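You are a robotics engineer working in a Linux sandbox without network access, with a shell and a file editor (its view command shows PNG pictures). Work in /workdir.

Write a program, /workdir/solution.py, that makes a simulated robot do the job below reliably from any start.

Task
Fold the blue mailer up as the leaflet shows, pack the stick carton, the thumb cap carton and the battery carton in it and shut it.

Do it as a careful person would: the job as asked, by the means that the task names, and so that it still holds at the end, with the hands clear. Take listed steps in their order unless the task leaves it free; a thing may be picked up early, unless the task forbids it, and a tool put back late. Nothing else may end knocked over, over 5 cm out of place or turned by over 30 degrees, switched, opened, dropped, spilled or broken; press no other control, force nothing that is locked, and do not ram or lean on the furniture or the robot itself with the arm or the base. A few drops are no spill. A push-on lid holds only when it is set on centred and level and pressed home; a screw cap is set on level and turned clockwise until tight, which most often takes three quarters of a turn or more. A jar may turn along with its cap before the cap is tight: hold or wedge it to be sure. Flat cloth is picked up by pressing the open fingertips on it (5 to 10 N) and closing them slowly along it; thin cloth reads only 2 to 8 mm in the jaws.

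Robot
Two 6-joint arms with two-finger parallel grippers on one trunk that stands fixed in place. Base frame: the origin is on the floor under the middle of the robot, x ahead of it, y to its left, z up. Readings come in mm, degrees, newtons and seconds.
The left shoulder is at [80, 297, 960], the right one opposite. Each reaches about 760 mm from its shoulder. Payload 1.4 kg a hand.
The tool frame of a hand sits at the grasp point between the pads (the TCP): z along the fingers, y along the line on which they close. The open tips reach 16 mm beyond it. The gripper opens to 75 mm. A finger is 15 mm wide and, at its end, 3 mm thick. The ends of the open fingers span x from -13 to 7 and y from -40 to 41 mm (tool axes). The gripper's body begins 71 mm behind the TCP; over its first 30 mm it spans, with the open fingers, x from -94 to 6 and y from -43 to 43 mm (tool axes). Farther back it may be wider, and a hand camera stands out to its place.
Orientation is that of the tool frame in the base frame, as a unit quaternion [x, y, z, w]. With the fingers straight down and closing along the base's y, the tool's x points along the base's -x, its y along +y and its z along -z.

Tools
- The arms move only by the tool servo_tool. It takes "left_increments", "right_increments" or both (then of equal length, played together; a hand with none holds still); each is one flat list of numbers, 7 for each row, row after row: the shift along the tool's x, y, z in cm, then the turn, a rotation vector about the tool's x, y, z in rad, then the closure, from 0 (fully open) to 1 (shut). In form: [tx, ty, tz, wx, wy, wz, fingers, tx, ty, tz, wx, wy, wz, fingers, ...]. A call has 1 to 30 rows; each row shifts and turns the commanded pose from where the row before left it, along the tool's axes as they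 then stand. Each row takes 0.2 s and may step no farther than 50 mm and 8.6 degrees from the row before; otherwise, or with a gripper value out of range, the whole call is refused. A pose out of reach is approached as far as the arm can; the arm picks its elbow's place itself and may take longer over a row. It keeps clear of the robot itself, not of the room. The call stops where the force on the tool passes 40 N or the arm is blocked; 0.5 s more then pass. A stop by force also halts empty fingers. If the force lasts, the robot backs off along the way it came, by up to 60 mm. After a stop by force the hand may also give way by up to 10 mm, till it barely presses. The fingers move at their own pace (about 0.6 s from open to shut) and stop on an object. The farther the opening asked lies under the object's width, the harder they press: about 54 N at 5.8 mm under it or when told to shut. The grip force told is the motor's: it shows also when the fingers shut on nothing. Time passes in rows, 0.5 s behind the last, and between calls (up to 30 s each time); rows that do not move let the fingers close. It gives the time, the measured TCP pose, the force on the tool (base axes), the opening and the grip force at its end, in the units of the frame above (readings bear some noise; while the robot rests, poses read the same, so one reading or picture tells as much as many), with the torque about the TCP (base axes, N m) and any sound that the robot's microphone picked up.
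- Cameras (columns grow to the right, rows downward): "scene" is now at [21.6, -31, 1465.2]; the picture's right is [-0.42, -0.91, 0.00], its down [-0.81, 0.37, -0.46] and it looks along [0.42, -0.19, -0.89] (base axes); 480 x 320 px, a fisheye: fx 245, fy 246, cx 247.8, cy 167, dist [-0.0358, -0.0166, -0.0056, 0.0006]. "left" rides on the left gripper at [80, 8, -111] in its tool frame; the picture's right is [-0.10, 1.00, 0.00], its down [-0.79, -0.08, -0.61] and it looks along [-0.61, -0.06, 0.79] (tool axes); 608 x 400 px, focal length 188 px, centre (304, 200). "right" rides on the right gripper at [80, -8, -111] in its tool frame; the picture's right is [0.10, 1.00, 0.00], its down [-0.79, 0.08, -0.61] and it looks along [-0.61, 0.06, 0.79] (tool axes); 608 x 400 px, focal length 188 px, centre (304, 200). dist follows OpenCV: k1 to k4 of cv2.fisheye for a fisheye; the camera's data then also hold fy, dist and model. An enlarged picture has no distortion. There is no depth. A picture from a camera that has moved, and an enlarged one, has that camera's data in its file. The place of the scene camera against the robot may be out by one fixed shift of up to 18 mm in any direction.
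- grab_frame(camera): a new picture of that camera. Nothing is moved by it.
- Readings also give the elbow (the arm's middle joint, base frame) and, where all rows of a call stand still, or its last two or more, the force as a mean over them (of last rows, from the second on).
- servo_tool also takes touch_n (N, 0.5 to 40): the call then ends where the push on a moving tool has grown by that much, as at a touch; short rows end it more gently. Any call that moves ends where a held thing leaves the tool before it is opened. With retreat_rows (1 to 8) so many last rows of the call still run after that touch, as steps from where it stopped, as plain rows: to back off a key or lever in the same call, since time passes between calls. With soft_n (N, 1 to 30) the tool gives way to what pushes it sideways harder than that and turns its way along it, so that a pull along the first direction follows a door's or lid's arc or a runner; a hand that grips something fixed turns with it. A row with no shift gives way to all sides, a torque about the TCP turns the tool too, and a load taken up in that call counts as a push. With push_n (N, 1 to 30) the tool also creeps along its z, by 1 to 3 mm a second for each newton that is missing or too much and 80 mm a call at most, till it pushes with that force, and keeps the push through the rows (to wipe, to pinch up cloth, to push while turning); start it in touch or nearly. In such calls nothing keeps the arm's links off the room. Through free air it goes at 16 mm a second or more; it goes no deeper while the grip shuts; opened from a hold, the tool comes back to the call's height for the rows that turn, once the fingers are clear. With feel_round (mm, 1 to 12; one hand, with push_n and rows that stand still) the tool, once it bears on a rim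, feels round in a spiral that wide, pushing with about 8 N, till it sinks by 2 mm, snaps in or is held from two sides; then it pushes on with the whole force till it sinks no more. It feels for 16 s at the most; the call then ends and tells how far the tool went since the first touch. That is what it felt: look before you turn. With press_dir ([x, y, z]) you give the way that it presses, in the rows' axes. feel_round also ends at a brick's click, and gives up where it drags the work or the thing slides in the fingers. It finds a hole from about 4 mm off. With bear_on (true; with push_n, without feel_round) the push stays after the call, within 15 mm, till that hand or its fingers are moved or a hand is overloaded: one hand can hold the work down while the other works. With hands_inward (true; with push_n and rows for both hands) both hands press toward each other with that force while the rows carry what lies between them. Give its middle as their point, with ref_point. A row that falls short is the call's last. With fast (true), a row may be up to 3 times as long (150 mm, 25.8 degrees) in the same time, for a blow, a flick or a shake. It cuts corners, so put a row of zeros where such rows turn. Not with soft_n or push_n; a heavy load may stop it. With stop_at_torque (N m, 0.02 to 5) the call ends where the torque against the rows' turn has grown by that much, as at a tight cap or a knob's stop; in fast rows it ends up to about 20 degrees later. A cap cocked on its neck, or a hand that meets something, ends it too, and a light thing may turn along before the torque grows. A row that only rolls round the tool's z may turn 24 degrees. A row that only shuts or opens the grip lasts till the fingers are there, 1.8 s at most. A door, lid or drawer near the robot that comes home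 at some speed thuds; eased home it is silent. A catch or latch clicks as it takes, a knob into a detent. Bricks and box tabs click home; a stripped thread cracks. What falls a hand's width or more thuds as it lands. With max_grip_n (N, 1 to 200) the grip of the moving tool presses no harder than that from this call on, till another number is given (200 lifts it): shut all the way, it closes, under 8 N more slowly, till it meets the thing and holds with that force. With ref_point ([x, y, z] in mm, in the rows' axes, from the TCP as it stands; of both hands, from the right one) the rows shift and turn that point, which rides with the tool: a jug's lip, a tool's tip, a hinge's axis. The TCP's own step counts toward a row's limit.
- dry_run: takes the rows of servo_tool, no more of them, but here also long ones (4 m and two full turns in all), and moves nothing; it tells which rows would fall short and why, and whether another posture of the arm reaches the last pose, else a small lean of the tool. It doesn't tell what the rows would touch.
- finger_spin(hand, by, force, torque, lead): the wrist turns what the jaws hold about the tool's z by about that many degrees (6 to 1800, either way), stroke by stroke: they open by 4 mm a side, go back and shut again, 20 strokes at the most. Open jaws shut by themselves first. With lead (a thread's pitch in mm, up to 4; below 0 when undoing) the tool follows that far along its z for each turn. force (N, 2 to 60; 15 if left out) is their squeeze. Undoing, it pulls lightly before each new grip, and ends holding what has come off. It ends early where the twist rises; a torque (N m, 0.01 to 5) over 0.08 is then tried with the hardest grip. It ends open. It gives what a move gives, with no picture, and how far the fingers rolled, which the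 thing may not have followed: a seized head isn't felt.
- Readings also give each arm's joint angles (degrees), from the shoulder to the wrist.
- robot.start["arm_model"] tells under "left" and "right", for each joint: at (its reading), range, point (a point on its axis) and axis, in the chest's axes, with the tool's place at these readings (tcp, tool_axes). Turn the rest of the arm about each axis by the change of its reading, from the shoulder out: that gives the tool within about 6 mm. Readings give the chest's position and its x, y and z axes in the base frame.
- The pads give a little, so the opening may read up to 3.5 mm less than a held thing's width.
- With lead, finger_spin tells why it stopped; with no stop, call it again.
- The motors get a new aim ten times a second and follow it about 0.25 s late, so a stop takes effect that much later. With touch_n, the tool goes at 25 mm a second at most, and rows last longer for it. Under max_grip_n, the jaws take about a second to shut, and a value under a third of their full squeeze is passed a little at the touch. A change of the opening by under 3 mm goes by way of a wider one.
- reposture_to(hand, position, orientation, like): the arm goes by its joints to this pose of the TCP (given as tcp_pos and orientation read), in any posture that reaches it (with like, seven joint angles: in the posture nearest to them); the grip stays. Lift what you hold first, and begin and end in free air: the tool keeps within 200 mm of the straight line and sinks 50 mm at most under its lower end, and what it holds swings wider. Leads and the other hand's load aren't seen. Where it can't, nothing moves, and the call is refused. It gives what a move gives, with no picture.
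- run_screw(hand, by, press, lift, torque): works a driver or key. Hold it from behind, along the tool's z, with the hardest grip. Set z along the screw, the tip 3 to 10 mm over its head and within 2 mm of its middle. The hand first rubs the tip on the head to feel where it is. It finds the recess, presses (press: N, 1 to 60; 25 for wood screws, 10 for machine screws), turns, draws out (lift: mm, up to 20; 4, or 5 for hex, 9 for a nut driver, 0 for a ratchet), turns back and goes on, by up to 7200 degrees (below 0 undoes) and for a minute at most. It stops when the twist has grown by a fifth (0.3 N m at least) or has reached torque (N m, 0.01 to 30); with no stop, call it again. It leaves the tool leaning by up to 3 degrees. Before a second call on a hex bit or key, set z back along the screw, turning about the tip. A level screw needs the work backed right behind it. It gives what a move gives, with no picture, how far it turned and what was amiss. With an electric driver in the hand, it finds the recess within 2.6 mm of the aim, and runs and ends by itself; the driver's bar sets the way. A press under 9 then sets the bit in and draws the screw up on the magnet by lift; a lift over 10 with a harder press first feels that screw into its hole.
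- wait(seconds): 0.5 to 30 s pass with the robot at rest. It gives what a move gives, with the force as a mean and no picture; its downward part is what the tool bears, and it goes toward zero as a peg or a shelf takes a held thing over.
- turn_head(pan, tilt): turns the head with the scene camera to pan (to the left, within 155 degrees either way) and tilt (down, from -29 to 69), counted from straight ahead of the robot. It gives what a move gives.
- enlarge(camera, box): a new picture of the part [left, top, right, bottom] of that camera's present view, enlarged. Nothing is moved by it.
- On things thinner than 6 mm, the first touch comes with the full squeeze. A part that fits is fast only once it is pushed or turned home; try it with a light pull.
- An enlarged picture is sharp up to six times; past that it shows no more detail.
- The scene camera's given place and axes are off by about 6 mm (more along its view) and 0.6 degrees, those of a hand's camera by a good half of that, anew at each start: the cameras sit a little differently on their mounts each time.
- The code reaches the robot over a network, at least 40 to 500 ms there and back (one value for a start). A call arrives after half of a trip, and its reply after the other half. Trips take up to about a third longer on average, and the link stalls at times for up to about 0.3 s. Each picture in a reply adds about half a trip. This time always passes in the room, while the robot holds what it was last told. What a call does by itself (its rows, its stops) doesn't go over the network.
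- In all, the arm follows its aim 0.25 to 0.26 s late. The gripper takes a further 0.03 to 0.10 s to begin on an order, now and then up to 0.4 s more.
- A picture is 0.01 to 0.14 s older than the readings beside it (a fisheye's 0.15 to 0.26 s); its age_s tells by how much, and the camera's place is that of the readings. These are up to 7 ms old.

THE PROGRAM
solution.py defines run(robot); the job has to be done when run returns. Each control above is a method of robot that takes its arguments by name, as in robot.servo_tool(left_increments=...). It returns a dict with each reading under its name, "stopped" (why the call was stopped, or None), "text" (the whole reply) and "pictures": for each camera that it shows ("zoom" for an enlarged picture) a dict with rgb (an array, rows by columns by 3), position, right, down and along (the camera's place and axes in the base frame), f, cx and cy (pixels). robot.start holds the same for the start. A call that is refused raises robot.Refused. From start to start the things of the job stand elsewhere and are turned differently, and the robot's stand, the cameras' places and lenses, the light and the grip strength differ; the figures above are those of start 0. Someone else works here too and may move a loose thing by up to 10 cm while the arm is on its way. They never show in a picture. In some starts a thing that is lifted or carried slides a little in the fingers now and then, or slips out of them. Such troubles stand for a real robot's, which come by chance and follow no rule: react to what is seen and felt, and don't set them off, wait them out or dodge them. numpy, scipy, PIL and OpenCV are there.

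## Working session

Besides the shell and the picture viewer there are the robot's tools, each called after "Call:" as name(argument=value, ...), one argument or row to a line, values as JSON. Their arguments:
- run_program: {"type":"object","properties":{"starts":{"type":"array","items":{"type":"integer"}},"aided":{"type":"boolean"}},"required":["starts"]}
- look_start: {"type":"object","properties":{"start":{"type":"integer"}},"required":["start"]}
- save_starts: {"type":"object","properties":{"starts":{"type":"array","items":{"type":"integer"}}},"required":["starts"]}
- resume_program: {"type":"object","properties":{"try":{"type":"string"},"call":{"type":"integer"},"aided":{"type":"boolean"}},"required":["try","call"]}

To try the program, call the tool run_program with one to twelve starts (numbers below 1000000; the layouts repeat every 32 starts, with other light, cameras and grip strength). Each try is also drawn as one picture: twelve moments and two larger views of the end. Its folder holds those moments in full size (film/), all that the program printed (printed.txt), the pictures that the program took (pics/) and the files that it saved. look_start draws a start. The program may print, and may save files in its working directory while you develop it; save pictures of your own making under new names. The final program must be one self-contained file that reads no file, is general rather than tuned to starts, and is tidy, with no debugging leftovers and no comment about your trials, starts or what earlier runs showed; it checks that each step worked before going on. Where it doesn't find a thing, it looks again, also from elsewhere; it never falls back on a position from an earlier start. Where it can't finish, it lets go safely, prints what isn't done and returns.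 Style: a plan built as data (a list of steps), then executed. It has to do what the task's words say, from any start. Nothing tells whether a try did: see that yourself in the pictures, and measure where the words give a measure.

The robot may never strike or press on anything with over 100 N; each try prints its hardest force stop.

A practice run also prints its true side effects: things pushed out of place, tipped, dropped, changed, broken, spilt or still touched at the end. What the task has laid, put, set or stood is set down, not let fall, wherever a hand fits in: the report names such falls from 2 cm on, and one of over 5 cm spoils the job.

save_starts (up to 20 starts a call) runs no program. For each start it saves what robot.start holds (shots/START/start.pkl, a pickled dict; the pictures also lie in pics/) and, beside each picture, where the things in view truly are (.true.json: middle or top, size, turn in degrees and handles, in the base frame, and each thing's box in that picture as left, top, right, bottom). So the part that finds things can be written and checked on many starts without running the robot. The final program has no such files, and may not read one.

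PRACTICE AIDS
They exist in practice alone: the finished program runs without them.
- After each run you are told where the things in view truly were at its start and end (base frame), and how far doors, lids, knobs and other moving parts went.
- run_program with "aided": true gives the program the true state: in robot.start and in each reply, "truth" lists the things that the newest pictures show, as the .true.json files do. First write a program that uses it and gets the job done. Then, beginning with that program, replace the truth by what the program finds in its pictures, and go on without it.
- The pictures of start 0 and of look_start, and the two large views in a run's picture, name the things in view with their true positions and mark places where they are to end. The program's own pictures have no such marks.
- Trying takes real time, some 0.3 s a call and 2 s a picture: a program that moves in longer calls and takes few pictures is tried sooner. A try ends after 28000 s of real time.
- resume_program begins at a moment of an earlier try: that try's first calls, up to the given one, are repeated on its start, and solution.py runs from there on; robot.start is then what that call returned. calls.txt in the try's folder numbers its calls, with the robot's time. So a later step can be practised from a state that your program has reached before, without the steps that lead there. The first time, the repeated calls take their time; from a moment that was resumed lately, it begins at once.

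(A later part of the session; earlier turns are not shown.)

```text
truly, parts that move: blue mailer back wall turns from 90 (shut) to 0 (open) degrees: -0 at the start, -0.1 to 139.4 on the way, 88.8 at the end; blue mailer front wall turns from 90 (shut) to 0 (open) degrees: 0 at the start, -51.9 to 149.3 on the way, 91.1 at the end; blue mailer right inner wall turns from 90 (shut) to 0 (open) degrees: -0 at the start, -1.5 to 109.8 on the way, 96.8 at the end; blue mailer right outer wall turns from 90 (shut) to 0 (open) degrees: -0 at the start, -1.7 to 90.3 on the way, 89.7 at the end; blue mailer right back ear turns from 90 (shut) to 0 (open) degrees: 0 at the start, 0 to 137.8 on the way, 89.5 at the end; blue mailer left outer wall turns from 90 (shut) to 0 (open) degrees: -0 at the start, -2.9 to 90.4 on the way, 89.6 at the end; blue mailer right front ear turns from 90 (shut) to 0 (open) degrees: -0 at the start, -30.7 to 160.3 on the way, 89.5 at the end; blue mailer right wall top turns from 90 (shut) to 0 (open) degrees: -0 at the start, -1.5 to 99 on the way, 82.6 at the end
27 shut the lid its check failed

start 130: the program ran to its end; ended at 914 s after 330 calls; force stops 0; side effects: none; picture: runs/108_start130/film.png
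truly, at the start (base frame, mm): blue mailer middle [444.0, 132.0, 741.0], turned -72.0 degrees; stick carton middle [403.0, -184.0, 748.0], turned -81.0 degrees; blue mailer inside top [447.0, 133.0, 743.0], turned -72.0 degrees; thumb cap carton middle [689.0, -179.0, 748.0], turned -20.0 degrees; battery carton middle [508.0, -178.0, 748.0], turned -49.0 degrees; blue mailer front wall middle [361.0, 106.0, 741.0], turned to -0.0 degrees (shut 90.0, open 0.0); blue mailer left front ear middle [330.0, 209.0, 741.0], turned to -0.0 degrees (shut 90.0, open 0.0); blue mailer right front ear middle [394.0, 3.0, 741.0], turned to -0.0 degrees (shut 90.0, open 0.0); blue mailer right inner wall middle [504.0, -60.0, 741.0], turned to -0.0 degrees (shut 90.0, open 0.0); blue mailer left outer wall middle [406.0, 250.0, 741.0], turned to -0.0 degrees (shut 90.0, open 0.0); blue mailer right wall top middle [493.0, -23.0, 741.0], turned to -0.0 degrees (shut 90.0, open 0.0); blue mailer right outer wall middle [481.0, 14.0, 741.0], turned to -0.0 degrees (shut 90.0, open 0.0); blue mailer left wall top middle [395.0, 287.0, 741.0], turned to -0.0 degrees (shut 90.0, open 0.0); blue mailer left inner wall middle [383.0, 323.0, 741.0], turned to -0.0 degrees (shut 90.0, open 0.0); blue mailer back wall middle [527.0, 158.0, 741.0], turned to -0.0 degrees (shut 90.0, open 0.0); blue mailer left back ear middle [493.0, 260.0, 741.0], turned to 0.0 degrees (shut 90.0, open 0.0)
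truly, at the end (base frame, mm): blue mailer middle [402.0, 15.0, 741.0], turned -90.0 degrees; blue mailer inside top [406.0, 15.0, 743.0], turned -90.0 degrees; thumb cap carton middle [415.0, 12.0, 768.0], turned -1.0 degrees; yellow lead middle [451.0, 424.0, 743.0]; black lead middle [451.0, 518.0, 743.0]; yellow plug middle [523.0, 401.0, 746.0], turned -90.0 degrees; yellow plug middle [523.0, 447.0, 746.0], turned -90.0 degrees; black plug middle [520.0, 495.0, 746.0], turned -90.0 degrees; black plug middle [520.0, 541.0, 746.0], turned -90.0 degrees; blue mailer left wall top middle [403.0, 100.0, 813.0], turned to 87.4 degrees (shut 90.0, open 0.0); red plug middle [523.0, 589.0, 746.0], turned -90.0 degrees; blue mailer left front ear middle [375.0, 100.0, 775.0], turned to 90.0 degrees (shut 90.0, open 0.0); blue mailer right wall top middle [402.0, -70.0, 813.0], turned to 82.1 degrees (shut 90.0, open 0.0); blue mailer left outer wall middle [403.0, 103.0, 777.0], turned to 89.6 degrees (shut 90.0, open 0.0); blue mailer left inner wall middle [403.0, 96.0, 778.0], turned to 92.0 degrees (shut 90.0, open 0.0); blue mailer right front ear middle [374.0, -70.0, 775.0], turned to 89.5 degrees (shut 90.0, open 0.0)
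truly, parts that move: blue mailer front wall turns from 90 (shut) to 0 (open) degrees: -0 at the start, -47.5 to 151.4 on the way, 91 at the end; blue mailer left front ear turns from 90 (shut) to 0 (open) degrees: -0 at the start, -38.7 to 162.3 on the way, 90 at the end; blue mailer right front ear turns from 90 (shut) to 0 (open) degrees: -0 at the start, -38.7 to 162.3 on the way, 89.5 at the end; blue mailer right inner wall turns from 90 (shut) to 0 (open) degrees: -0 at the start, -1.6 to 110 on the way, 97.3 at the end; blue mailer left outer wall turns from 90 (shut) to 0 (open) degrees: -0 at the start, -3 to 90.4 on the way, 89.6 at the end; blue mailer right wall top turns from 90 (shut) to 0 (open) degrees: -0 at the start, -1.6 to 99 on the way, 82.1 at the end; blue mailer right outer wall turns from 90 (shut) to 0 (open) degrees: -0 at the start, -2.8 to 90.3 on the way, 89.7 at the end; blue mailer left wall top turns from 90 (shut) to 0 (open) degrees: -0 at the start, -0 to 89.9 on the way, 87.4 at the end
END

start 131: the program ran to its end; ended at 1288 s after 453 calls; force stops 0; side effects: none; picture: runs/108_start131/film.png
truly, at the start (base frame, mm): blue mailer middle [429.0, 134.0, 741.0], turned -85.0 degrees; stick carton middle [584.0, -113.0, 748.0], turned 144.0 degrees; blue mailer inside top [433.0, 134.0, 743.0], turned -85.0 degrees; thumb cap carton middle [436.0, -159.0, 748.0], turned -103.0 degrees; battery carton middle [299.0, -177.0, 748.0], turned -157.0 degrees; blue mailer front wall middle [343.0, 126.0, 741.0], turned to 0.0 degrees (shut 90.0, open 0.0); blue mailer left front ear middle [334.0, 233.0, 741.0], turned to -0.0 degrees (shut 90.0, open 0.0); blue mailer right front ear middle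 [354.0, 19.0, 741.0], turned to -0.0 degrees (shut 90.0, open 0.0); blue mailer left outer wall middle [418.0, 257.0, 741.0], turned to -0.0 degrees (shut 90.0, open 0.0); blue mailer right outer wall middle [440.0, 11.0, 741.0], turned to -0.0 degrees (shut 90.0, open 0.0); blue mailer right inner wall middle [447.0, -66.0, 741.0], turned to -0.0 degrees (shut 90.0, open 0.0); blue mailer right wall top middle [444.0, -28.0, 741.0], turned to -0.0 degrees (shut 90.0, open 0.0); blue mailer left wall top middle [414.0, 296.0, 741.0], turned to -0.0 degrees (shut 90.0, open 0.0); blue mailer back wall middle [516.0, 142.0, 741.0], turned to -0.0 degrees (shut 90.0, open 0.0); blue mailer left inner wall middle [411.0, 334.0, 741.0], turned to -0.0 degrees (shut 90.0, open 0.0); blue mailer left back ear middle [504.0, 249.0, 741.0], turned to 0.0 degrees (shut 90.0, open 0.0)
truly, at the end (base frame, mm): blue mailer middle [405.0, 46.0, 741.0], turned -77.0 degrees; stick carton middle [406.0, 17.0, 751.0], turned -168.0 degrees; blue mailer inside top [409.0, 46.0, 743.0], turned -77.0 degrees; thumb cap carton middle [400.0, 44.0, 768.0], turned -167.0 degrees; battery carton middle [392.0, 70.0, 751.0], turned -166.0 degrees; yellow lead middle [351.0, 474.0, 743.0]; yellow plug middle [423.0, 451.0, 746.0], turned -90.0 degrees; yellow plug middle [423.0, 497.0, 746.0], turned -90.0 degrees; black lead middle [351.0, 568.0, 743.0]; black plug middle [420.0, 545.0, 746.0], turned -90.0 degrees; blue mailer left lid wing middle [403.0, 122.0, 856.0], turned to 95.0 degrees (shut 90.0, open 0.0); blue mailer left wall top middle [385.0, 128.0, 812.0], turned to 94.3 degrees (shut 90.0, open 0.0); black plug middle [420.0, 591.0, 746.0], turned -90.0 degrees; blue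 mailer left outer wall middle [384.0, 132.0, 777.0], turned to 89.6 degrees (shut 90.0, open 0.0); blue mailer left front ear middle [358.0, 122.0, 775.0], turned to 89.5 degrees (shut 90.0, open 0.0); blue mailer left inner wall middle [386.0, 125.0, 777.0], turned to 85.1 degrees (shut 90.0, open 0.0)
truly, parts that move: blue mailer front wall turns from 90 (shut) to 0 (open) degrees: 0 at the start, -46.6 to 150.1 on the way, 91 at the end; blue mailer left front ear turns from 90 (shut) to 0 (open) degrees: -0 at the start, -33.8 to 162.4 on the way, 89.5 at the end; blue mailer right front ear turns from 90 (shut) to 0 (open) degrees: -0 at the start, -33.8 to 162 on the way, 89.9 at the end; blue mailer left outer wall turns from 90 (shut) to 0 (open) degrees: -0 at the start, -3.2 to 90.4 on the way, 89.6 at the end; blue mailer right outer wall turns from 90 (shut) to 0 (open) degrees: -0 at the start, -2.8 to 90.3 on the way, 89.7 at the end; blue mailer right inner wall turns from 90 (shut) to 0 (open) degrees: -0 at the start, -1.5 to 110.1 on the way, 97.8 at the end; blue mailer right wall top turns from 90 (shut) to 0 (open) degrees: -0 at the start, -1.5 to 99.2 on the way, 81.6 at the end; blue mailer left wall top turns from 90 (shut) to 0 (open) degrees: -0 at the start, -0 to 94.3 on the way, 94.3 at the end
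27 shut the lid a pose was out of reach

start 138: the program ran to its end; ended at 1162 s after 384 calls; force stops 0; side effects: none; picture: runs/108_start138/film.png
truly, at the start (base frame, mm): blue mailer middle [397.0, 264.0, 741.0], turned -64.0 degrees; stick carton middle [379.0, 35.0, 748.0], turned -57.0 degrees; blue mailer inside top [400.0, 266.0, 743.0], turned -64.0 degrees; thumb cap carton middle [607.0, 49.0, 748.0], turned -13.0 degrees; battery carton middle [585.0, -53.0, 748.0], turned 18.0 degrees; blue mailer front wall middle [318.0, 227.0, 741.0], turned to 0.0 degrees (shut 90.0, open 0.0); blue mailer left front ear middle [273.0, 324.0, 741.0], turned to -0.0 degrees (shut 90.0, open 0.0); blue mailer left outer wall middle [343.0, 376.0, 741.0], turned to -0.0 degrees (shut 90.0, open 0.0); blue mailer left wall top middle [326.0, 411.0, 741.0], turned to -0.0 degrees (shut 90.0, open 0.0); blue mailer back wall middle [475.0, 302.0, 741.0], turned to -0.0 degrees (shut 90.0, open 0.0); blue mailer left back ear middle [427.0, 398.0, 741.0], turned to 0.0 degrees (shut 90.0, open 0.0); blue mailer left inner wall middle [310.0, 445.0, 741.0], turned to -0.0 degrees (shut 90.0, open 0.0); blue mailer right front ear middle [366.0, 130.0, 741.0], turned to -0.0 degrees (shut 90.0, open 0.0); blue mailer right outer wall middle [450.0, 152.0, 741.0], turned to -0.0 degrees (shut 90.0, open 0.0); blue mailer right back ear middle [520.0, 204.0, 741.0], turned to 0.0 degrees (shut 90.0, open 0.0); blue mailer right wall top middle [467.0, 117.0, 741.0], turned to -0.0 degrees (shut 90.0, open 0.0)
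truly, at the end (base frame, mm): blue mailer middle [406.0, 17.0, 741.0], turned -90.0 degrees; stick carton middle [403.0, 45.0, 751.0], turned 180.0 degrees; blue mailer inside top [410.0, 17.0, 743.0], turned -90.0 degrees; thumb cap carton middle [418.0, 16.0, 768.0], turned 0.0 degrees; battery carton middle [402.0, -11.0, 751.0], turned -1.0 degrees; yellow lead middle [402.0, 574.0, 743.0]; yellow plug middle [473.0, 551.0, 746.0], turned -90.0 degrees; blue mailer left wall top middle [406.0, 102.0, 812.0], turned to 91.8 degrees (shut 90.0, open 0.0); yellow plug middle [473.0, 597.0, 746.0], turned -90.0 degrees; blue mailer left front ear middle [377.0, 102.0, 775.0], turned to 89.9 degrees (shut 90.0, open 0.0); blue mailer left outer wall middle [406.0, 106.0, 777.0], turned to 89.6 degrees (shut 90.0, open 0.0); blue mailer left inner wall middle [406.0, 98.0, 778.0], turned to 87.6 degrees (shut 90.0, open 0.0); black lead middle [401.0, 668.0, 743.0]; blue mailer left lid wing middle [410.0, 90.0, 784.0], turned to 98.2 degrees (shut 90.0, open 0.0); blue mailer left back ear middle [435.0, 102.0, 776.0], turned to 89.5 degrees (shut 90.0, open 0.0); black plug middle [470.0, 645.0, 746.0], turned -90.0 degrees
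truly, parts that move: blue mailer front wall turns from 90 (shut) to 0 (open) degrees: 0 at the start, -48.7 to 152.1 on the way, 90.4 at the end; blue mailer left front ear turns from 90 (shut) to 0 (open) degrees: -0 at the start, -41.5 to 163.7 on the way, 89.9 at the end; blue mailer left outer wall turns from 90 (shut) to 0 (open) degrees: -0 at the start, -3 to 90.5 on the way, 89.6 at the end; blue mailer left wall top turns from 90 (shut) to 0 (open) degrees: -0 at the start, -0 to 94.3 on the way, 91.8 at the end; blue mailer back wall turns from 90 (shut) to 0 (open) degrees: -0 at the start, -0.1 to 139 on the way, 89.8 at the end; blue mailer left back ear turns from 90 (shut) to 0 (open) degrees: 0 at the start, -1.7 to 138.5 on the way, 89.5 at the end; blue mailer left inner wall turns from 90 (shut) to 0 (open) degrees: -0 at the start, -0 to 110.4 on the way, 87.6 at the end; blue mailer right front ear turns from 90 (shut) to 0 (open) degrees: -0 at the start, -41.5 to 163.5 on the way, 89.5 at the end
END

start 141: the program ran to its end; ended at 1083 s after 380 calls; force stops 0; side effects: none; picture: runs/108_start141/film.png
truly, at the start (base frame, mm): blue mailer middle [452.0, 245.0, 741.0], turned -115.0 degrees; stick carton middle [478.0, 10.0, 748.0], turned -55.0 degrees; blue mailer inside top [455.0, 243.0, 743.0], turned -115.0 degrees; thumb cap carton middle [450.0, -126.0, 748.0], turned -134.0 degrees; battery carton middle [645.0, -27.0, 748.0], turned 172.0 degrees; blue mailer right front ear middle [328.0, 184.0, 741.0], turned to -0.0 degrees (shut 90.0, open 0.0); blue mailer front wall middle [373.0, 282.0, 741.0], turned to 0.0 degrees (shut 90.0, open 0.0); blue mailer right outer wall middle [398.0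, 133.0, 741.0], turned to -0.0 degrees (shut 90.0, open 0.0); blue mailer right wall top middle [382.0, 98.0, 741.0], turned to -0.0 degrees (shut 90.0, open 0.0); blue mailer right inner wall middle [365.0, 63.0, 741.0], turned to -0.0 degrees (shut 90.0, open 0.0); blue mailer left front ear middle [421.0, 379.0, 741.0], turned to -0.0 degrees (shut 90.0, open 0.0); blue mailer right back ear middle [483.0, 111.0, 741.0], turned to 0.0 degrees (shut 90.0, open 0.0); blue mailer back wall middle [530.0, 207.0, 741.0], turned to -0.0 degrees (shut 90.0, open 0.0); blue mailer left outer wall middle [505.0, 357.0, 741.0], turned to -0.0 degrees (shut 90.0, open 0.0); blue mailer left wall top middle [522.0, 392.0, 741.0], turned to -0.0 degrees (shut 90.0, open 0.0); blue mailer left back ear middle [575.0, 305.0, 741.0], turned to 0.0 degrees (shut 90.0, open 0.0)
truly, at the end (base frame, mm): blue mailer middle [400.0, 13.0, 741.0], turned -90.0 degrees; stick carton middle [407.0, 11.0, 767.0], turned 179.0 degrees; blue mailer inside top [404.0, 13.0, 743.0], turned -90.0 degrees; thumb cap carton middle [396.0, 42.0, 751.0], turned 179.0 degrees; battery carton middle [397.0, -15.0, 751.0], turned -179.0 degrees; yellow lead middle [402.0, 524.0, 743.0]; yellow plug middle [473.0, 501.0, 746.0], turned -90.0 degrees; yellow plug middle [473.0, 547.0, 746.0], turned -90.0 degrees; black lead middle [401.0, 618.0, 743.0]; black plug middle [470.0, 595.0, 746.0], turned -90.0 degrees; blue mailer left wall top middle [401.0, 98.0, 812.0], turned to 94.0 degrees (shut 90.0, open 0.0); blue mailer left front ear middle [372.0, 98.0, 775.0], turned to 90.0 degrees (shut 90.0, open 0.0); blue mailer left outer wall middle [401.0, 101.0, 777.0], turned to 89.6 degrees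 (shut 90.0, open 0.0); blue mailer right wall top middle [400.0, -72.0, 813.0], turned to 85.3 degrees (shut 90.0, open 0.0); black plug middle [470.0, 641.0, 746.0], turned -90.0 degrees; blue mailer left inner wall middle [401.0, 94.0, 777.0], turned to 85.5 degrees (shut 90.0, open 0.0)
truly, parts that move: blue mailer right front ear turns from 90 (shut) to 0 (open) degrees: -0 at the start, -48.3 to 162.2 on the way, 89.5 at the end; blue mailer front wall turns from 90 (shut) to 0 (open) degrees: 0 at the start, -51.7 to 154 on the way, 91 at the end; blue mailer right outer wall turns from 90 (shut) to 0 (open) degrees: -0 at the start, -2.9 to 90.3 on the way, 89.6 at the end; blue mailer right wall top turns from 90 (shut) to 0 (open) degrees: -0 at the start, -1.6 to 97.9 on the way, 85.3 at the end; blue mailer right inner wall turns from 90 (shut) to 0 (open) degrees: -0 at the start, -1.6 to 111.1 on the way, 94.1 at the end; blue mailer left front ear turns from 90 (shut) to 0 (open) degrees: -0 at the start, -48.3 to 163.8 on the way, 90 at the end; blue mailer right back ear turns from 90 (shut) to 0 (open) degrees: 0 at the start, 0 to 145.9 on the way, 89.4 at the end; blue mailer back wall turns from 90 (shut) to 0 (open) degrees: -0 at the start, -0.1 to 139.5 on the way, 86.7 at the end
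END

start 145: the program ran to its end; ended at 1092 s after 402 calls; force stops 0; side effects: none; picture: runs/108_start145/film.png
truly, at the start (base frame, mm): blue mailer middle [455.0, 277.0, 741.0], turned -83.0 degrees; stick carton middle [624.0, 29.0, 748.0], turned 82.0 degrees; blue mailer inside top [459.0, 277.0, 743.0], turned -83.0 degrees; thumb cap carton middle [682.0, -84.0, 748.0], turned -150.0 degrees; battery carton middle [593.0, -80.0, 748.0], turned 67.0 degrees; blue mailer front wall middle [369.0, 266.0, 741.0], turned to 0.0 degrees (shut 90.0, open 0.0); blue mailer right front ear middle [383.0, 159.0, 741.0], turned to -0.0 degrees (shut 90.0, open 0.0); blue mailer left front ear middle [357.0, 373.0, 741.0], turned to -0.0 degrees (shut 90.0, open 0.0); blue mailer right outer wall middle [470.0, 154.0, 741.0], turned to -0.0 degrees (shut 90.0, open 0.0); blue mailer left outer wall middle [440.0, 400.0, 741.0], turned to -0.0 degrees (shut 90.0, open 0.0); blue mailer back wall middle [542.0, 287.0, 741.0], turned to -0.0 degrees (shut 90.0, open 0.0); blue mailer right wall top middle [475.0, 115.0, 741.0], turned to -0.0 degrees (shut 90.0, open 0.0); blue mailer left wall top middle [435.0, 438.0, 741.0], turned to -0.0 degrees (shut 90.0, open 0.0); blue mailer right back ear middle [553.0, 180.0, 741.0], turned to 0.0 degrees (shut 90.0, open 0.0); blue mailer left back ear middle [527.0, 394.0, 741.0], turned to 0.0 degrees (shut 90.0, open 0.0); blue mailer right inner wall middle [479.0, 77.0, 741.0], turned to -0.0 degrees (shut 90.0, open 0.0)
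truly, at the end (base frame, mm): blue mailer middle [409.0, 26.0, 741.0], turned -85.0 degrees; stick carton middle [408.0, -2.0, 751.0], turned 5.0 degrees; blue mailer inside top [413.0, 26.0, 743.0], turned -85.0 degrees; thumb cap carton middle [422.0, 25.0, 768.0], turned -174.0 degrees; battery carton middle [405.0, 52.0, 751.0], turned 6.0 degrees; yellow lead middle [452.0, 574.0, 743.0]; blue mailer left wall top middle [402.0, 111.0, 812.0], turned to 94.0 degrees (shut 90.0, open 0.0); blue mailer left front ear middle [370.0, 108.0, 777.0], turned to 89.5 degrees (shut 90.0, open 0.0); blue mailer left outer wall middle [402.0, 114.0, 777.0], turned to 89.6 degrees (shut 90.0, open 0.0); blue mailer left inner wall middle [402.0, 107.0, 777.0], turned to 85.4 degrees (shut 90.0, open 0.0); blue mailer left lid wing middle [405.0, 100.0, 784.0], turned to 95.6 degrees (shut 90.0, open 0.0); blue mailer left back ear middle [430.0, 113.0, 775.0], turned to 89.5 degrees (shut 90.0, open 0.0); yellow plug middle [523.0, 551.0, 746.0], turned -90.0 degrees; yellow plug middle [523.0, 597.0, 746.0], turned -90.0 degrees; black lead middle [451.0, 668.0, 743.0]; blue mailer right wall top middle [417.0, -59.0, 813.0], turned to 80.0 degrees (shut 90.0, open 0.0)
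truly, parts that move: blue mailer front wall turns from 90 (shut) to 0 (open) degrees: 0 at the start, -49.6 to 140.4 on the way, 85 at the end; blue mailer right front ear turns from 90 (shut) to 0 (open) degrees: -0 at the start, -8 to 163.9 on the way, 89.5 at the end; blue mailer left front ear turns from 90 (shut) to 0 (open) degrees: -0 at the start, -8 to 163.5 on the way, 89.5 at the end; blue mailer right outer wall turns from 90 (shut) to 0 (open) degrees: -0 at the start, -2.8 to 90.3 on the way, 89.7 at the end; blue mailer left outer wall turns from 90 (shut) to 0 (open) degrees: -0 at the start, -2.9 to 91.7 on the way, 89.6 at the end; blue mailer back wall turns from 90 (shut) to 0 (open) degrees: -0 at the start, -0.2 to 139.2 on the way, 90.9 at the end; blue mailer right wall top turns from 90 (shut) to 0 (open) degrees: -0 at the start, -1.4 to 90.9 on the way, 80 at the end; blue mailer left wall top turns from 90 (shut) to 0 (open) degrees: -0 at the start, -0 to 95 on the way, 94 at the end
END

start 148: the program ran to its end; ended at 1229 s after 421 calls; force stops 1, the hardest at 40 N; side effects: spares box on the floor; picture: runs/108_start148/film.png
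truly, at the start (base frame, mm): blue mailer middle [371.0, 124.0, 741.0], turned -77.0 degrees; stick carton middle [353.0, -146.0, 748.0], turned 77.0 degrees; blue mailer inside top [375.0, 125.0, 743.0], turned -77.0 degrees; thumb cap carton middle [280.0, -86.0, 748.0], turned 89.0 degrees; battery carton middle [537.0, -58.0, 748.0], turned 136.0 degrees; blue mailer front wall middle [287.0, 104.0, 741.0], turned to 0.0 degrees (shut 90.0, open 0.0); blue mailer left front ear middle [263.0, 209.0, 741.0], turned to -0.0 degrees (shut 90.0, open 0.0); blue mailer right front ear middle [312.0, 0.0, 741.0], turned to -0.0 degrees (shut 90.0, open 0.0); blue mailer left outer wall middle [343.0, 245.0, 741.0], turned to -0.0 degrees (shut 90.0, open 0.0); blue mailer left wall top middle [334.0, 283.0, 741.0], turned to -0.0 degrees (shut 90.0, open 0.0); blue mailer right wall top middle [408.0, -34.0, 741.0], turned to -0.0 degrees (shut 90.0, open 0.0); blue mailer right inner wall middle [417.0, -71.0, 741.0], turned to -0.0 degrees (shut 90.0, open 0.0); blue mailer back wall middle [456.0, 144.0, 741.0], turned to -0.0 degrees (shut 90.0, open 0.0); blue mailer right outer wall middle [399.0, 3.0, 741.0], turned to -0.0 degrees (shut 90.0, open 0.0); blue mailer left back ear middle [430.0, 249.0, 741.0], turned to 0.0 degrees (shut 90.0, open 0.0); blue mailer left inner wall middle [325.0, 320.0, 741.0], turned to -0.0 degrees (shut 90.0, open 0.0)
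truly, at the end (base frame, mm): blue mailer middle [130.0, -413.0, 1.0], turned -150.0 degrees; stick carton middle [86.0, -425.0, 11.0], turned -42.0 degrees; blue mailer inside top [132.0, -417.0, 3.0], turned -150.0 degrees; thumb cap carton middle [155.0, -404.0, 11.0], turned -38.0 degrees; battery carton middle [93.0, -414.0, 28.0], turned 107.0 degrees; yellow lead middle [352.0, 524.0, 743.0]; yellow plug middle [423.0, 501.0, 746.0], turned -90.0 degrees; yellow plug middle [423.0, 547.0, 746.0], turned -90.0 degrees; black lead middle [351.0, 618.0, 743.0]; black plug middle [420.0, 595.0, 746.0], turned -90.0 degrees; black plug middle [420.0, 641.0, 746.0], turned -90.0 degrees; red plug middle [423.0, 689.0, 746.0], turned -90.0 degrees
truly, parts that move: blue mailer front wall turns from 90 (shut) to 0 (open) degrees: 0 at the start, -49.9 to 149.7 on the way, 91 at the end; blue mailer left front ear turns from 90 (shut) to 0 (open) degrees: -0 at the start, -32.2 to 161.2 on the way, 89.5 at the end; blue mailer right front ear turns from 90 (shut) to 0 (open) degrees: -0 at the start, -32.2 to 162.3 on the way, 89.5 at the end; blue mailer left outer wall turns from 90 (shut) to 0 (open) degrees: -0 at the start, -2.9 to 90.4 on the way, 90 at the end; blue mailer left wall top turns from 90 (shut) to 0 (open) degrees: -0 at the start, -0 to 94.8 on the way, 94.7 at the end; blue mailer right wall top turns from 90 (shut) to 0 (open) degrees: -0 at the start, -1.5 to 99.1 on the way, 84.6 at the end; blue mailer right inner wall turns from 90 (shut) to 0 (open) degrees: -0 at the start, -1.5 to 109.9 on the way, 94.8 at the end; blue mailer back wall turns from 90 (shut) to 0 (open) degrees: -0 at the start, -0.1 to 139.1 on the way, 84.8 at the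 end
27 shut the lid a pose was out of reach

start 150: the program ran to its end; ended at 1035 s after 384 calls; force stops 0; side effects: none; picture: runs/108_start150/film.png
truly, at the start (base frame, mm): blue mailer middle [283.0, 29.0, 741.0], turned -77.0 degrees; stick carton middle [381.0, -243.0, 748.0], turned -148.0 degrees; blue mailer inside top [287.0, 30.0, 743.0], turned -77.0 degrees; thumb cap carton middle [538.0, -124.0, 748.0], turned 102.0 degrees; battery carton middle [522.0, -219.0, 748.0], turned 95.0 degrees; blue mailer right inner wall middle [328.0, -166.0, 741.0], turned to -0.0 degrees (shut 90.0, open 0.0); blue mailer right wall top middle [320.0, -130.0, 741.0], turned to -0.0 degrees (shut 90.0, open 0.0); blue mailer right outer wall middle [311.0, -92.0, 741.0], turned to -0.0 degrees (shut 90.0, open 0.0); blue mailer left outer wall middle [255.0, 150.0, 741.0], turned to -0.0 degrees (shut 90.0, open 0.0); blue mailer right back ear middle [391.0, -57.0, 741.0], turned to 0.0 degrees (shut 90.0, open 0.0); blue mailer front wall middle [199.0, 10.0, 741.0], turned to -0.0 degrees (shut 90.0, open 0.0); blue mailer right front ear middle [224.0, -95.0, 741.0], turned to -0.0 degrees (shut 90.0, open 0.0); blue mailer left front ear middle [175.0, 115.0, 741.0], turned to -0.0 degrees (shut 90.0, open 0.0); blue mailer back wall middle [368.0, 49.0, 741.0], turned to -0.0 degrees (shut 90.0, open 0.0); blue mailer left back ear middle [342.0, 153.0, 741.0], turned to 0.0 degrees (shut 90.0, open 0.0); blue mailer left wall top middle [246.0, 188.0, 741.0], turned to -0.0 degrees (shut 90.0, open 0.0)
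truly, at the end (base frame, mm): blue mailer middle [404.0, 20.0, 741.0], turned -89.0 degrees; blue mailer inside top [408.0, 20.0, 743.0], turned -89.0 degrees; thumb cap carton middle [403.0, -8.0, 751.0], turned 0.0 degrees; yellow lead middle [301.0, 424.0, 743.0]; yellow plug middle [373.0, 401.0, 746.0], turned -90.0 degrees; yellow plug middle [373.0, 447.0, 746.0], turned -90.0 degrees; black lead middle [301.0, 518.0, 743.0]; black plug middle [370.0, 495.0, 746.0], turned -90.0 degrees; black plug middle [370.0, 541.0, 746.0], turned -90.0 degrees; red plug middle [373.0, 589.0, 746.0], turned -90.0 degrees; blue mailer left wall top middle [402.0, 105.0, 812.0], turned to 94.1 degrees (shut 90.0, open 0.0); blue mailer left front ear middle [374.0, 104.0, 775.0], turned to 90.1 degrees (shut 90.0, open 0.0); blue mailer left outer wall middle [402.0, 108.0, 777.0], turned to 90.0 degrees (shut 90.0, open 0.0); blue mailer left inner wall middle [403.0, 101.0, 777.0], turned to 85.3 degrees (shut 90.0, open 0.0); blue mailer left lid wing middle [413.0, 94.0, 784.0], turned to 97.7 degrees (shut 90.0, open 0.0); blue mailer left back ear middle [434.0, 106.0, 777.0], turned to 89.5 degrees (shut 90.0, open 0.0)
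truly, parts that move: blue mailer right inner wall turns from 90 (shut) to 0 (open) degrees: -0 at the start, -1.6 to 110.5 on the way, 97.9 at the end; blue mailer right wall top turns from 90 (shut) to 0 (open) degrees: -0 at the start, -1.6 to 91.1 on the way, 81.5 at the end; blue mailer right outer wall turns from 90 (shut) to 0 (open) degrees: -0 at the start, -2.9 to 90.3 on the way, 89.7 at the end; blue mailer left outer wall turns from 90 (shut) to 0 (open) degrees: -0 at the start, -3 to 91.4 on the way, 90 at the end; blue mailer right back ear turns from 90 (shut) to 0 (open) degrees: 0 at the start, 0 to 139.9 on the way, 89.4 at the end; blue mailer front wall turns from 90 (shut) to 0 (open) degrees: -0 at the start, -48.6 to 140.6 on the way, 90.8 at the end; blue mailer right front ear turns from 90 (shut) to 0 (open) degrees: -0 at the start, -8.4 to 162.6 on the way, 89.5 at the end; blue mailer left front ear turns from 90 (shut) to 0 (open) degrees: -0 at the start, -8.4 to 163 on the way, 90.1 at the end
END

start 151: the program ran to its end; ended at 903 s after 329 calls; force stops 0; side effects: none; picture: runs/108_start151/film.png
truly, at the start (base frame, mm): blue mailer middle [428.0, 58.0, 741.0], turned -94.0 degrees; stick carton middle [598.0, -206.0, 748.0], turned 13.0 degrees; blue mailer inside top [432.0, 57.0, 743.0], turned -94.0 degrees; thumb cap carton middle [719.0, -97.0, 748.0], turned -44.0 degrees; battery carton middle [499.0, -183.0, 748.0], turned -138.0 degrees; blue mailer front wall middle [341.0, 64.0, 741.0], turned to -0.0 degrees (shut 90.0, open 0.0); blue mailer left front ear middle [350.0, 171.0, 741.0], turned to -0.0 degrees (shut 90.0, open 0.0); blue mailer right front ear middle [335.0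, -44.0, 741.0], turned to -0.0 degrees (shut 90.0, open 0.0); blue mailer left outer wall middle [437.0, 181.0, 741.0], turned to -0.0 degrees (shut 90.0, open 0.0); blue mailer left wall top middle [440.0, 220.0, 741.0], turned to -0.0 degrees (shut 90.0, open 0.0); blue mailer right outer wall middle [419.0, -66.0, 741.0], turned to -0.0 degrees (shut 90.0, open 0.0); blue mailer back wall middle [515.0, 51.0, 741.0], turned to -0.0 degrees (shut 90.0, open 0.0); blue mailer left inner wall middle [442.0, 258.0, 741.0], turned to -0.0 degrees (shut 90.0, open 0.0); blue mailer left back ear middle [521.0, 159.0, 741.0], turned to 0.0 degrees (shut 90.0, open 0.0); blue mailer right wall top middle [416.0, -105.0, 741.0], turned to -0.0 degrees (shut 90.0, open 0.0); blue mailer right back ear middle [505.0, -56.0, 741.0], turned to 0.0 degrees (shut 90.0, open 0.0)
truly, at the end (base frame, mm): blue mailer middle [401.0, 14.0, 741.0], turned -90.0 degrees; blue mailer inside top [405.0, 14.0, 743.0], turned -90.0 degrees; thumb cap carton middle [405.0, 16.0, 768.0], turned 1.0 degrees; yellow lead middle [451.0, 424.0, 743.0]; black lead middle [451.0, 518.0, 743.0]; yellow plug middle [523.0, 401.0, 746.0], turned -90.0 degrees; yellow plug middle [523.0, 447.0, 746.0], turned -90.0 degrees; black plug middle [520.0, 495.0, 746.0], turned -90.0 degrees; black plug middle [520.0, 541.0, 746.0], turned -90.0 degrees; blue mailer left wall top middle [401.0, 99.0, 812.0], turned to 94.0 degrees (shut 90.0, open 0.0); red plug middle [523.0, 589.0, 746.0], turned -90.0 degrees; blue mailer left front ear middle [373.0, 99.0, 775.0], turned to 90.0 degrees (shut 90.0, open 0.0); blue mailer left outer wall middle [401.0, 102.0, 777.0], turned to 89.6 degrees (shut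 90.0, open 0.0); blue mailer right wall top middle [402.0, -71.0, 813.0], turned to 85.3 degrees (shut 90.0, open 0.0); blue mailer left inner wall middle [401.0, 95.0, 777.0], turned to 85.4 degrees (shut 90.0, open 0.0); blue mailer left lid wing middle [408.0, 88.0, 784.0], turned to 96.0 degrees (shut 90.0, open 0.0)
truly, parts that move: blue mailer front wall turns from 90 (shut) to 0 (open) degrees: -0 at the start, -46.6 to 155.7 on the way, 91 at the end; blue mailer left front ear turns from 90 (shut) to 0 (open) degrees: -0 at the start, -53.9 to 164 on the way, 90 at the end; blue mailer right front ear turns from 90 (shut) to 0 (open) degrees: -0 at the start, -53.9 to 161.2 on the way, 89.5 at the end; blue mailer left outer wall turns from 90 (shut) to 0 (open) degrees: -0 at the start, -3.2 to 90.4 on the way, 89.6 at the end; blue mailer left wall top turns from 90 (shut) to 0 (open) degrees: -0 at the start, -0 to 94.3 on the way, 94 at the end; blue mailer right outer wall turns from 90 (shut) to 0 (open) degrees: -0 at the start, -2.7 to 90.3 on the way, 89.6 at the end; blue mailer back wall turns from 90 (shut) to 0 (open) degrees: -0 at the start, -0.1 to 138.5 on the way, 87.4 at the end; blue mailer left inner wall turns from 90 (shut) to 0 (open) degrees: -0 at the start, -0 to 110.7 on the way, 85.4 at the end
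END

start 152: the program ran to its end; ended at 1345 s after 401 calls; force stops 0; side effects: none; picture: runs/108_start152/film.png
truly, at the start (base frame, mm): blue mailer middle [421.0, 73.0, 741.0], turned -86.0 degrees; stick carton middle [550.0, -221.0, 748.0], turned 175.0 degrees; blue mailer inside top [425.0, 73.0, 743.0], turned -86.0 degrees; thumb cap carton middle [675.0, -197.0, 748.0], turned -25.0 degrees; battery carton middle [584.0, -152.0, 748.0], turned -33.0 degrees; blue mailer front wall middle [334.0, 66.0, 741.0], turned to -0.0 degrees (shut 90.0, open 0.0); blue mailer left front ear middle [328.0, 174.0, 741.0], turned to -0.0 degrees (shut 90.0, open 0.0); blue mailer right front ear middle [344.0, -41.0, 741.0], turned to -0.0 degrees (shut 90.0, open 0.0); blue mailer right inner wall middle [436.0, -127.0, 741.0], turned to -0.0 degrees (shut 90.0, open 0.0); blue mailer right wall top middle [433.0, -90.0, 741.0], turned to -0.0 degrees (shut 90.0, open 0.0); blue mailer right outer wall middle [430.0, -51.0, 741.0], turned to -0.0 degrees (shut 90.0, open 0.0); blue mailer left outer wall middle [412.0, 196.0, 741.0], turned to -0.0 degrees (shut 90.0, open 0.0); blue mailer left wall top middle [409.0, 235.0, 741.0], turned to -0.0 degrees (shut 90.0, open 0.0); blue mailer left inner wall middle [406.0, 273.0, 741.0], turned to -0.0 degrees (shut 90.0, open 0.0); blue mailer back wall middle [508.0, 79.0, 741.0], turned to -0.0 degrees (shut 90.0, open 0.0); blue mailer left back ear middle [498.0, 187.0, 741.0], turned to 0.0 degrees (shut 90.0, open 0.0)
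truly, at the end (base frame, mm): blue mailer middle [420.0, 18.0, 741.0], turned -111.0 degrees; blue mailer inside top [424.0, 17.0, 743.0], turned -111.0 degrees; battery carton middle [415.0, 11.0, 751.0], turned -22.0 degrees; blue mailer right wall top middle [389.0, -61.0, 813.0], turned to 86.6 degrees (shut 90.0, open 0.0); blue mailer right lid wing middle [388.0, -48.0, 819.0], turned to 96.9 degrees (shut 90.0, open 0.0); blue mailer right outer wall middle [387.0, -64.0, 777.0], turned to 89.6 degrees (shut 90.0, open 0.0); blue mailer right inner wall middle [390.0, -57.0, 778.0], turned to 92.8 degrees (shut 90.0, open 0.0); blue mailer right front ear middle [363.0, -51.0, 775.0], turned to 89.5 degrees (shut 90.0, open 0.0); blue mailer right back ear middle [415.0, -71.0, 775.0], turned to 89.5 degrees (shut 90.0, open 0.0); blue mailer lid middle [428.0, 15.0, 841.0], turned to 54.4 degrees (shut 90.0, open 0.0); blue mailer tuck flap middle [361.0, 42.0, 862.0], turned to 46.4 degrees (shut 90.0, open 0.0); blue mailer front wall middle [373.0, 37.0, 777.0], turned to 91.1 degrees (shut 90.0, open 0.0); blue mailer back wall middle [467.0, 0.0, 777.0], turned to 91.1 degrees (shut 90.0, open 0.0); blue mailer left lid wing middle [442.0, 89.0, 819.0], turned to 96.2 degrees (shut 90.0, open 0.0); blue mailer left wall top middle [451.0, 98.0, 813.0], turned to 89.7 degrees (shut 90.0, open 0.0); blue mailer left inner wall middle [450.0, 94.0, 778.0], turned to 89.7 degrees (shut 90.0, open 0.0)
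truly, parts that move: blue mailer front wall turns from 90 (shut) to 0 (open) degrees: -0 at the start, -47.6 to 153.5 on the way, 91.1 at the end; blue mailer left front ear turns from 90 (shut) to 0 (open) degrees: -0 at the start, -46.7 to 158.5 on the way, 90 at the end; blue mailer right front ear turns from 90 (shut) to 0 (open) degrees: -0 at the start, -46.7 to 165.5 on the way, 89.5 at the end; blue mailer right inner wall turns from 90 (shut) to 0 (open) degrees: -0 at the start, -1.5 to 109.8 on the way, 92.8 at the end; blue mailer right wall top turns from 90 (shut) to 0 (open) degrees: -0 at the start, -1.5 to 99.1 on the way, 86.6 at the end; blue mailer right outer wall turns from 90 (shut) to 0 (open) degrees: -0 at the start, -1.8 to 90.3 on the way, 89.6 at the end; blue mailer left outer wall turns from 90 (shut) to 0 (open) degrees: -0 at the start, -3 to 90.4 on the way, 89.6 at the end; blue mailer left wall top turns from 90 (shut) to 0 (open) degrees: -0 at the start, -0 to 92.7 on the way, 89.7 at the end
27 shut the lid its check failed
```

```bash
cd /workdir && for s in 68 125 130 138 141 145 150 151; do echo "== $s"; grep -E "!|END" runs/108_start$s/log.txt | cut -c1-260; awk '/^26 /{f=1} f' runs/108_start$s/log.txt | grep tuck_in | cut -c1-200; done
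```

```text
== 68
END 394 2216s M(402,19,1) BW=85 FW=91 LBE=89 LFE=90 LIW=85 LLW=95 LOW=90 LWT=94 L=98 RBE=89 RFE=90 RIW=98 RLW=95 ROW=90 RWT=82 TF=81
      381 r tuck_in  [ 3. -3.  1.] F [ 0.  1. -1.] w67.3 M(401,19,1) L=26
      382 r tuck_in  [  6. -11.  -1.] F [-0. -2.  3.] w45.2 M(401,19,1) L=52 TF=84
      383 r tuck_in  [ 6. -7.  1.] F [ 1. -1.  3.] w39.5 M(401,19,1) TF=104
      384 r tuck_in  [ 4. -1.  0.] F [-1. -2.  4.] w39.5 M(402,19,1) L=67 TF=112
      385 r tuck_in  [ 2. -5. -2.] F [0. 2. 2.] w74.9 M(402,19,1) L=78 TF=98
== 125
  ! failed 55 the stick carton is not where it was ['clear_cartons:1340', '<genexpr>:1340', 'carry_aside:1276'] M(348,96,12) 
  ! failed 129 stopped in row 3 (left hand): the force on the tool passed its limit at 40 N (the readings ['lift_front:1468', '_go3:2133'] M(367,60,3) FW=11
END 382 2201s M(399,17,0) BW=88 FW=91 LBE=89 LFE=90 LIW=85 LLW=98 LOW=90 LWT=94 L=94 RBE=89 RFE=90 RIW=93 RLW=98 ROW=90 RWT=86 TF=85
      369 r tuck_in  [ 1. -0. -0.] F [ 1. -2. -1.] w67.0 M(397,18,0) TF=59
      370 r tuck_in  [ 3. -6. -0.] F [-0. -1.  3.] w44.7 M(397,18,0) L=39 TF=108
      371 r tuck_in  [ 3. -8. -3.] F [-0. -2.  4.] w39.8 M(397,17,0) TF=115
      372 r tuck_in  [ 3. -5. -8.] F [ 0. -2.  3.] w39.8 M(398,17,0) L=69
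      373 r tuck_in  [ 0. -0. -1.] F [-1.  3.  2.] w75.0 M(398,17,0) TF=104
== 130
END 330 1905s M(402,15,0) BW=83 FW=91 LBE=89 LFE=90 LIW=92 LLW=97 LOW=90 LWT=87 L=99 RBE=89 RFE=90 RIW=97 RLW=95 ROW=90 RWT=82 TF=80
      317 r tuck_in  [1. 2. 1.] F [ 0. -1. -1.] w68.0 M(401,15,0) TF=54
      318 r tuck_in  [ 4. -8. -0.] F [-1. -2.  3.] w45.5 M(401,15,0) L=50 TF=91
      319 r tuck_in  [ 4. -7. -1.] F [ 0. -2.  3.] w39.2 M(401,15,0) L=54 TF=105
      320 r tuck_in  [3. 1. 1.] F [ 0. -1.  3.] w39.2 M(401,15,0) L=69 TF=111
      321 r tuck_in  [ 3. -2. -2.] F [-0.  2.  2.] w75.0 M(402,15,0) L=80 TF=96
== 138
END 384 2440s M(406,17,0) BW=90 FW=90 LBE=90 LFE=90 LIW=88 LLW=98 LOW=90 LWT=92 L=93 RBE=90 RFE=90 RIW=98 RLW=96 ROW=90 RWT=82 TF=87
      371 r tuck_in  [-1. -1. -2.] F [ 0. -0. -1.] w66.0 M(404,18,0) L=25
      372 r tuck_in  [ 3. -6. -1.] F [-0. -1.  4.] w44.9 M(404,18,0) L=45 TF=101
      373 r tuck_in  [  3. -10.  -5.] F [ 1. -1.  3.] w39.1 M(404,18,0) L=49 TF=114
      374 r tuck_in  [ 2. -4. -7.] F [ 0. -2.  4.] w39.1 M(405,18,0) L=68
      375 r tuck_in  [-2.  2. -1.] F [-1.  5.  1.] w74.8 M(405,18,0) TF=105
== 141
END 380 2209s M(400,13,0) BW=87 FW=91 LBE=89 LFE=90 LIW=86 LLW=96 LOW=90 LWT=94 L=96 RBE=89 RFE=90 RIW=94 RLW=99 ROW=90 RWT=85 TF=83
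      367 r tuck_in  [-1.  4. -2.] F [ 0.  0. -0.] w66.7 M(399,13,0) TF=62
      368 r tuck_in  [0. 3. 4.] F [-0. -0.  4.] w44.8 M(399,13,0) L=36 TF=114
      369 r tuck_in  [ 0. -6. -1.] F [-2. -2.  4.] w39.4 M(399,13,0) L=42
      370 r tuck_in  [-0. -1. -7.] F [-1. -2.  3.] w39.4 M(399,13,0) L=73
      371 r tuck_in  [-0.  5.  0.] F [-1.  5.  3.] w75.1 M(399,13,0) TF=102
== 145
  ! failed 133 the pad has slipped over the front wall's edge ['lift_front:1471'] M(398,86,0) 
END 402 2276s M(409,26,5) BW=91 FW=85 LBE=90 LFE=90 LIW=85 LLW=96 LOW=90 LWT=94 L=92 RBE=90 RFE=90 RIW=99 RLW=94 ROW=90 RWT=80 TF=88
      383 r tuck_in  [ 0.  1. -0.] F [ 0.  1. -1.] w66.8 M(400,23,0) TF=58
      384 r tuck_in  [ 3. -5. -2.] F [-1. -1.  1.] w45.5 M(401,22,0) L=37 TF=108
      386 r tuck_in  [ 3.  1. -1.] F [-0. -1.  3.] w39.2 M(409,25,5) LIW=85 LWT=95 TF=115
      387 r tuck_in  [ 2.  4. -1.] F [-0. -2.  3.] w39.2 M(409,25,5) L=61
      388 r tuck_in  [-1.  9.  3.] F [-0.  2.  2.] w74.9 M(409,25,5) FW=85 TF=104
== 150
  ! failed 40 the stick carton is not where it was ['clear_cartons:1340', '<genexpr>:1340', 'carry_aside:1276'] M(283,29,13) 
END 384 2200s M(404,20,1) BW=85 FW=91 LBE=90 LFE=90 LIW=85 LLW=98 LOW=90 LWT=94 L=98 RBE=89 RFE=90 RIW=98 RLW=97 ROW=90 RWT=82 TF=81
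      371 r tuck_in  [ 2.  1. -2.] F [ 0.  1. -1.] w65.2 M(403,20,1) L=22 TF=64
      372 r tuck_in  [ 3. -2. -3.] F [ 0. -1.  2.] w45.0 M(403,20,1) L=36 TF=115
      373 r tuck_in  [  3. -10.  -6.] F [-0. -2.  3.] w40.5 M(403,20,1) L=41
      374 r tuck_in  [ 3. -1. -7.] F [ 0. -3.  4.] w40.0 M(403,20,1) L=71
      375 r tuck_in  [ 0. -1. -2.] F [-1.  3.  3.] w75.0 M(404,20,1) L=75 TF=100
== 151
END 329 1989s M(401,14,0) BW=87 FW=91 LBE=89 LFE=90 LIW=85 LLW=96 LOW=90 LWT=94 L=95 RBE=89 RFE=90 RIW=94 RLW=96 ROW=90 RWT=85 TF=84
      316 r tuck_in  [-0.  5.  3.] F [ 0. -0. -0.] w67.2 M(400,14,0) 
      317 r tuck_in  [ 3. -3.  4.] F [-0. -2.  4.] w45.3 M(400,14,0) L=42 TF=108
      318 r tuck_in  [ 3. -8. -1.] F [-1. -1.  6.] w39.8 M(400,14,0) TF=115
      319 r tuck_in  [ 2. -4. -6.] F [ 0. -3.  3.] w39.8 M(401,14,0) L=75
      320 r tuck_in  [1. 2. 1.] F [-1.  3.  2.] w74.8 M(401,14,0) L=70 TF=103
```

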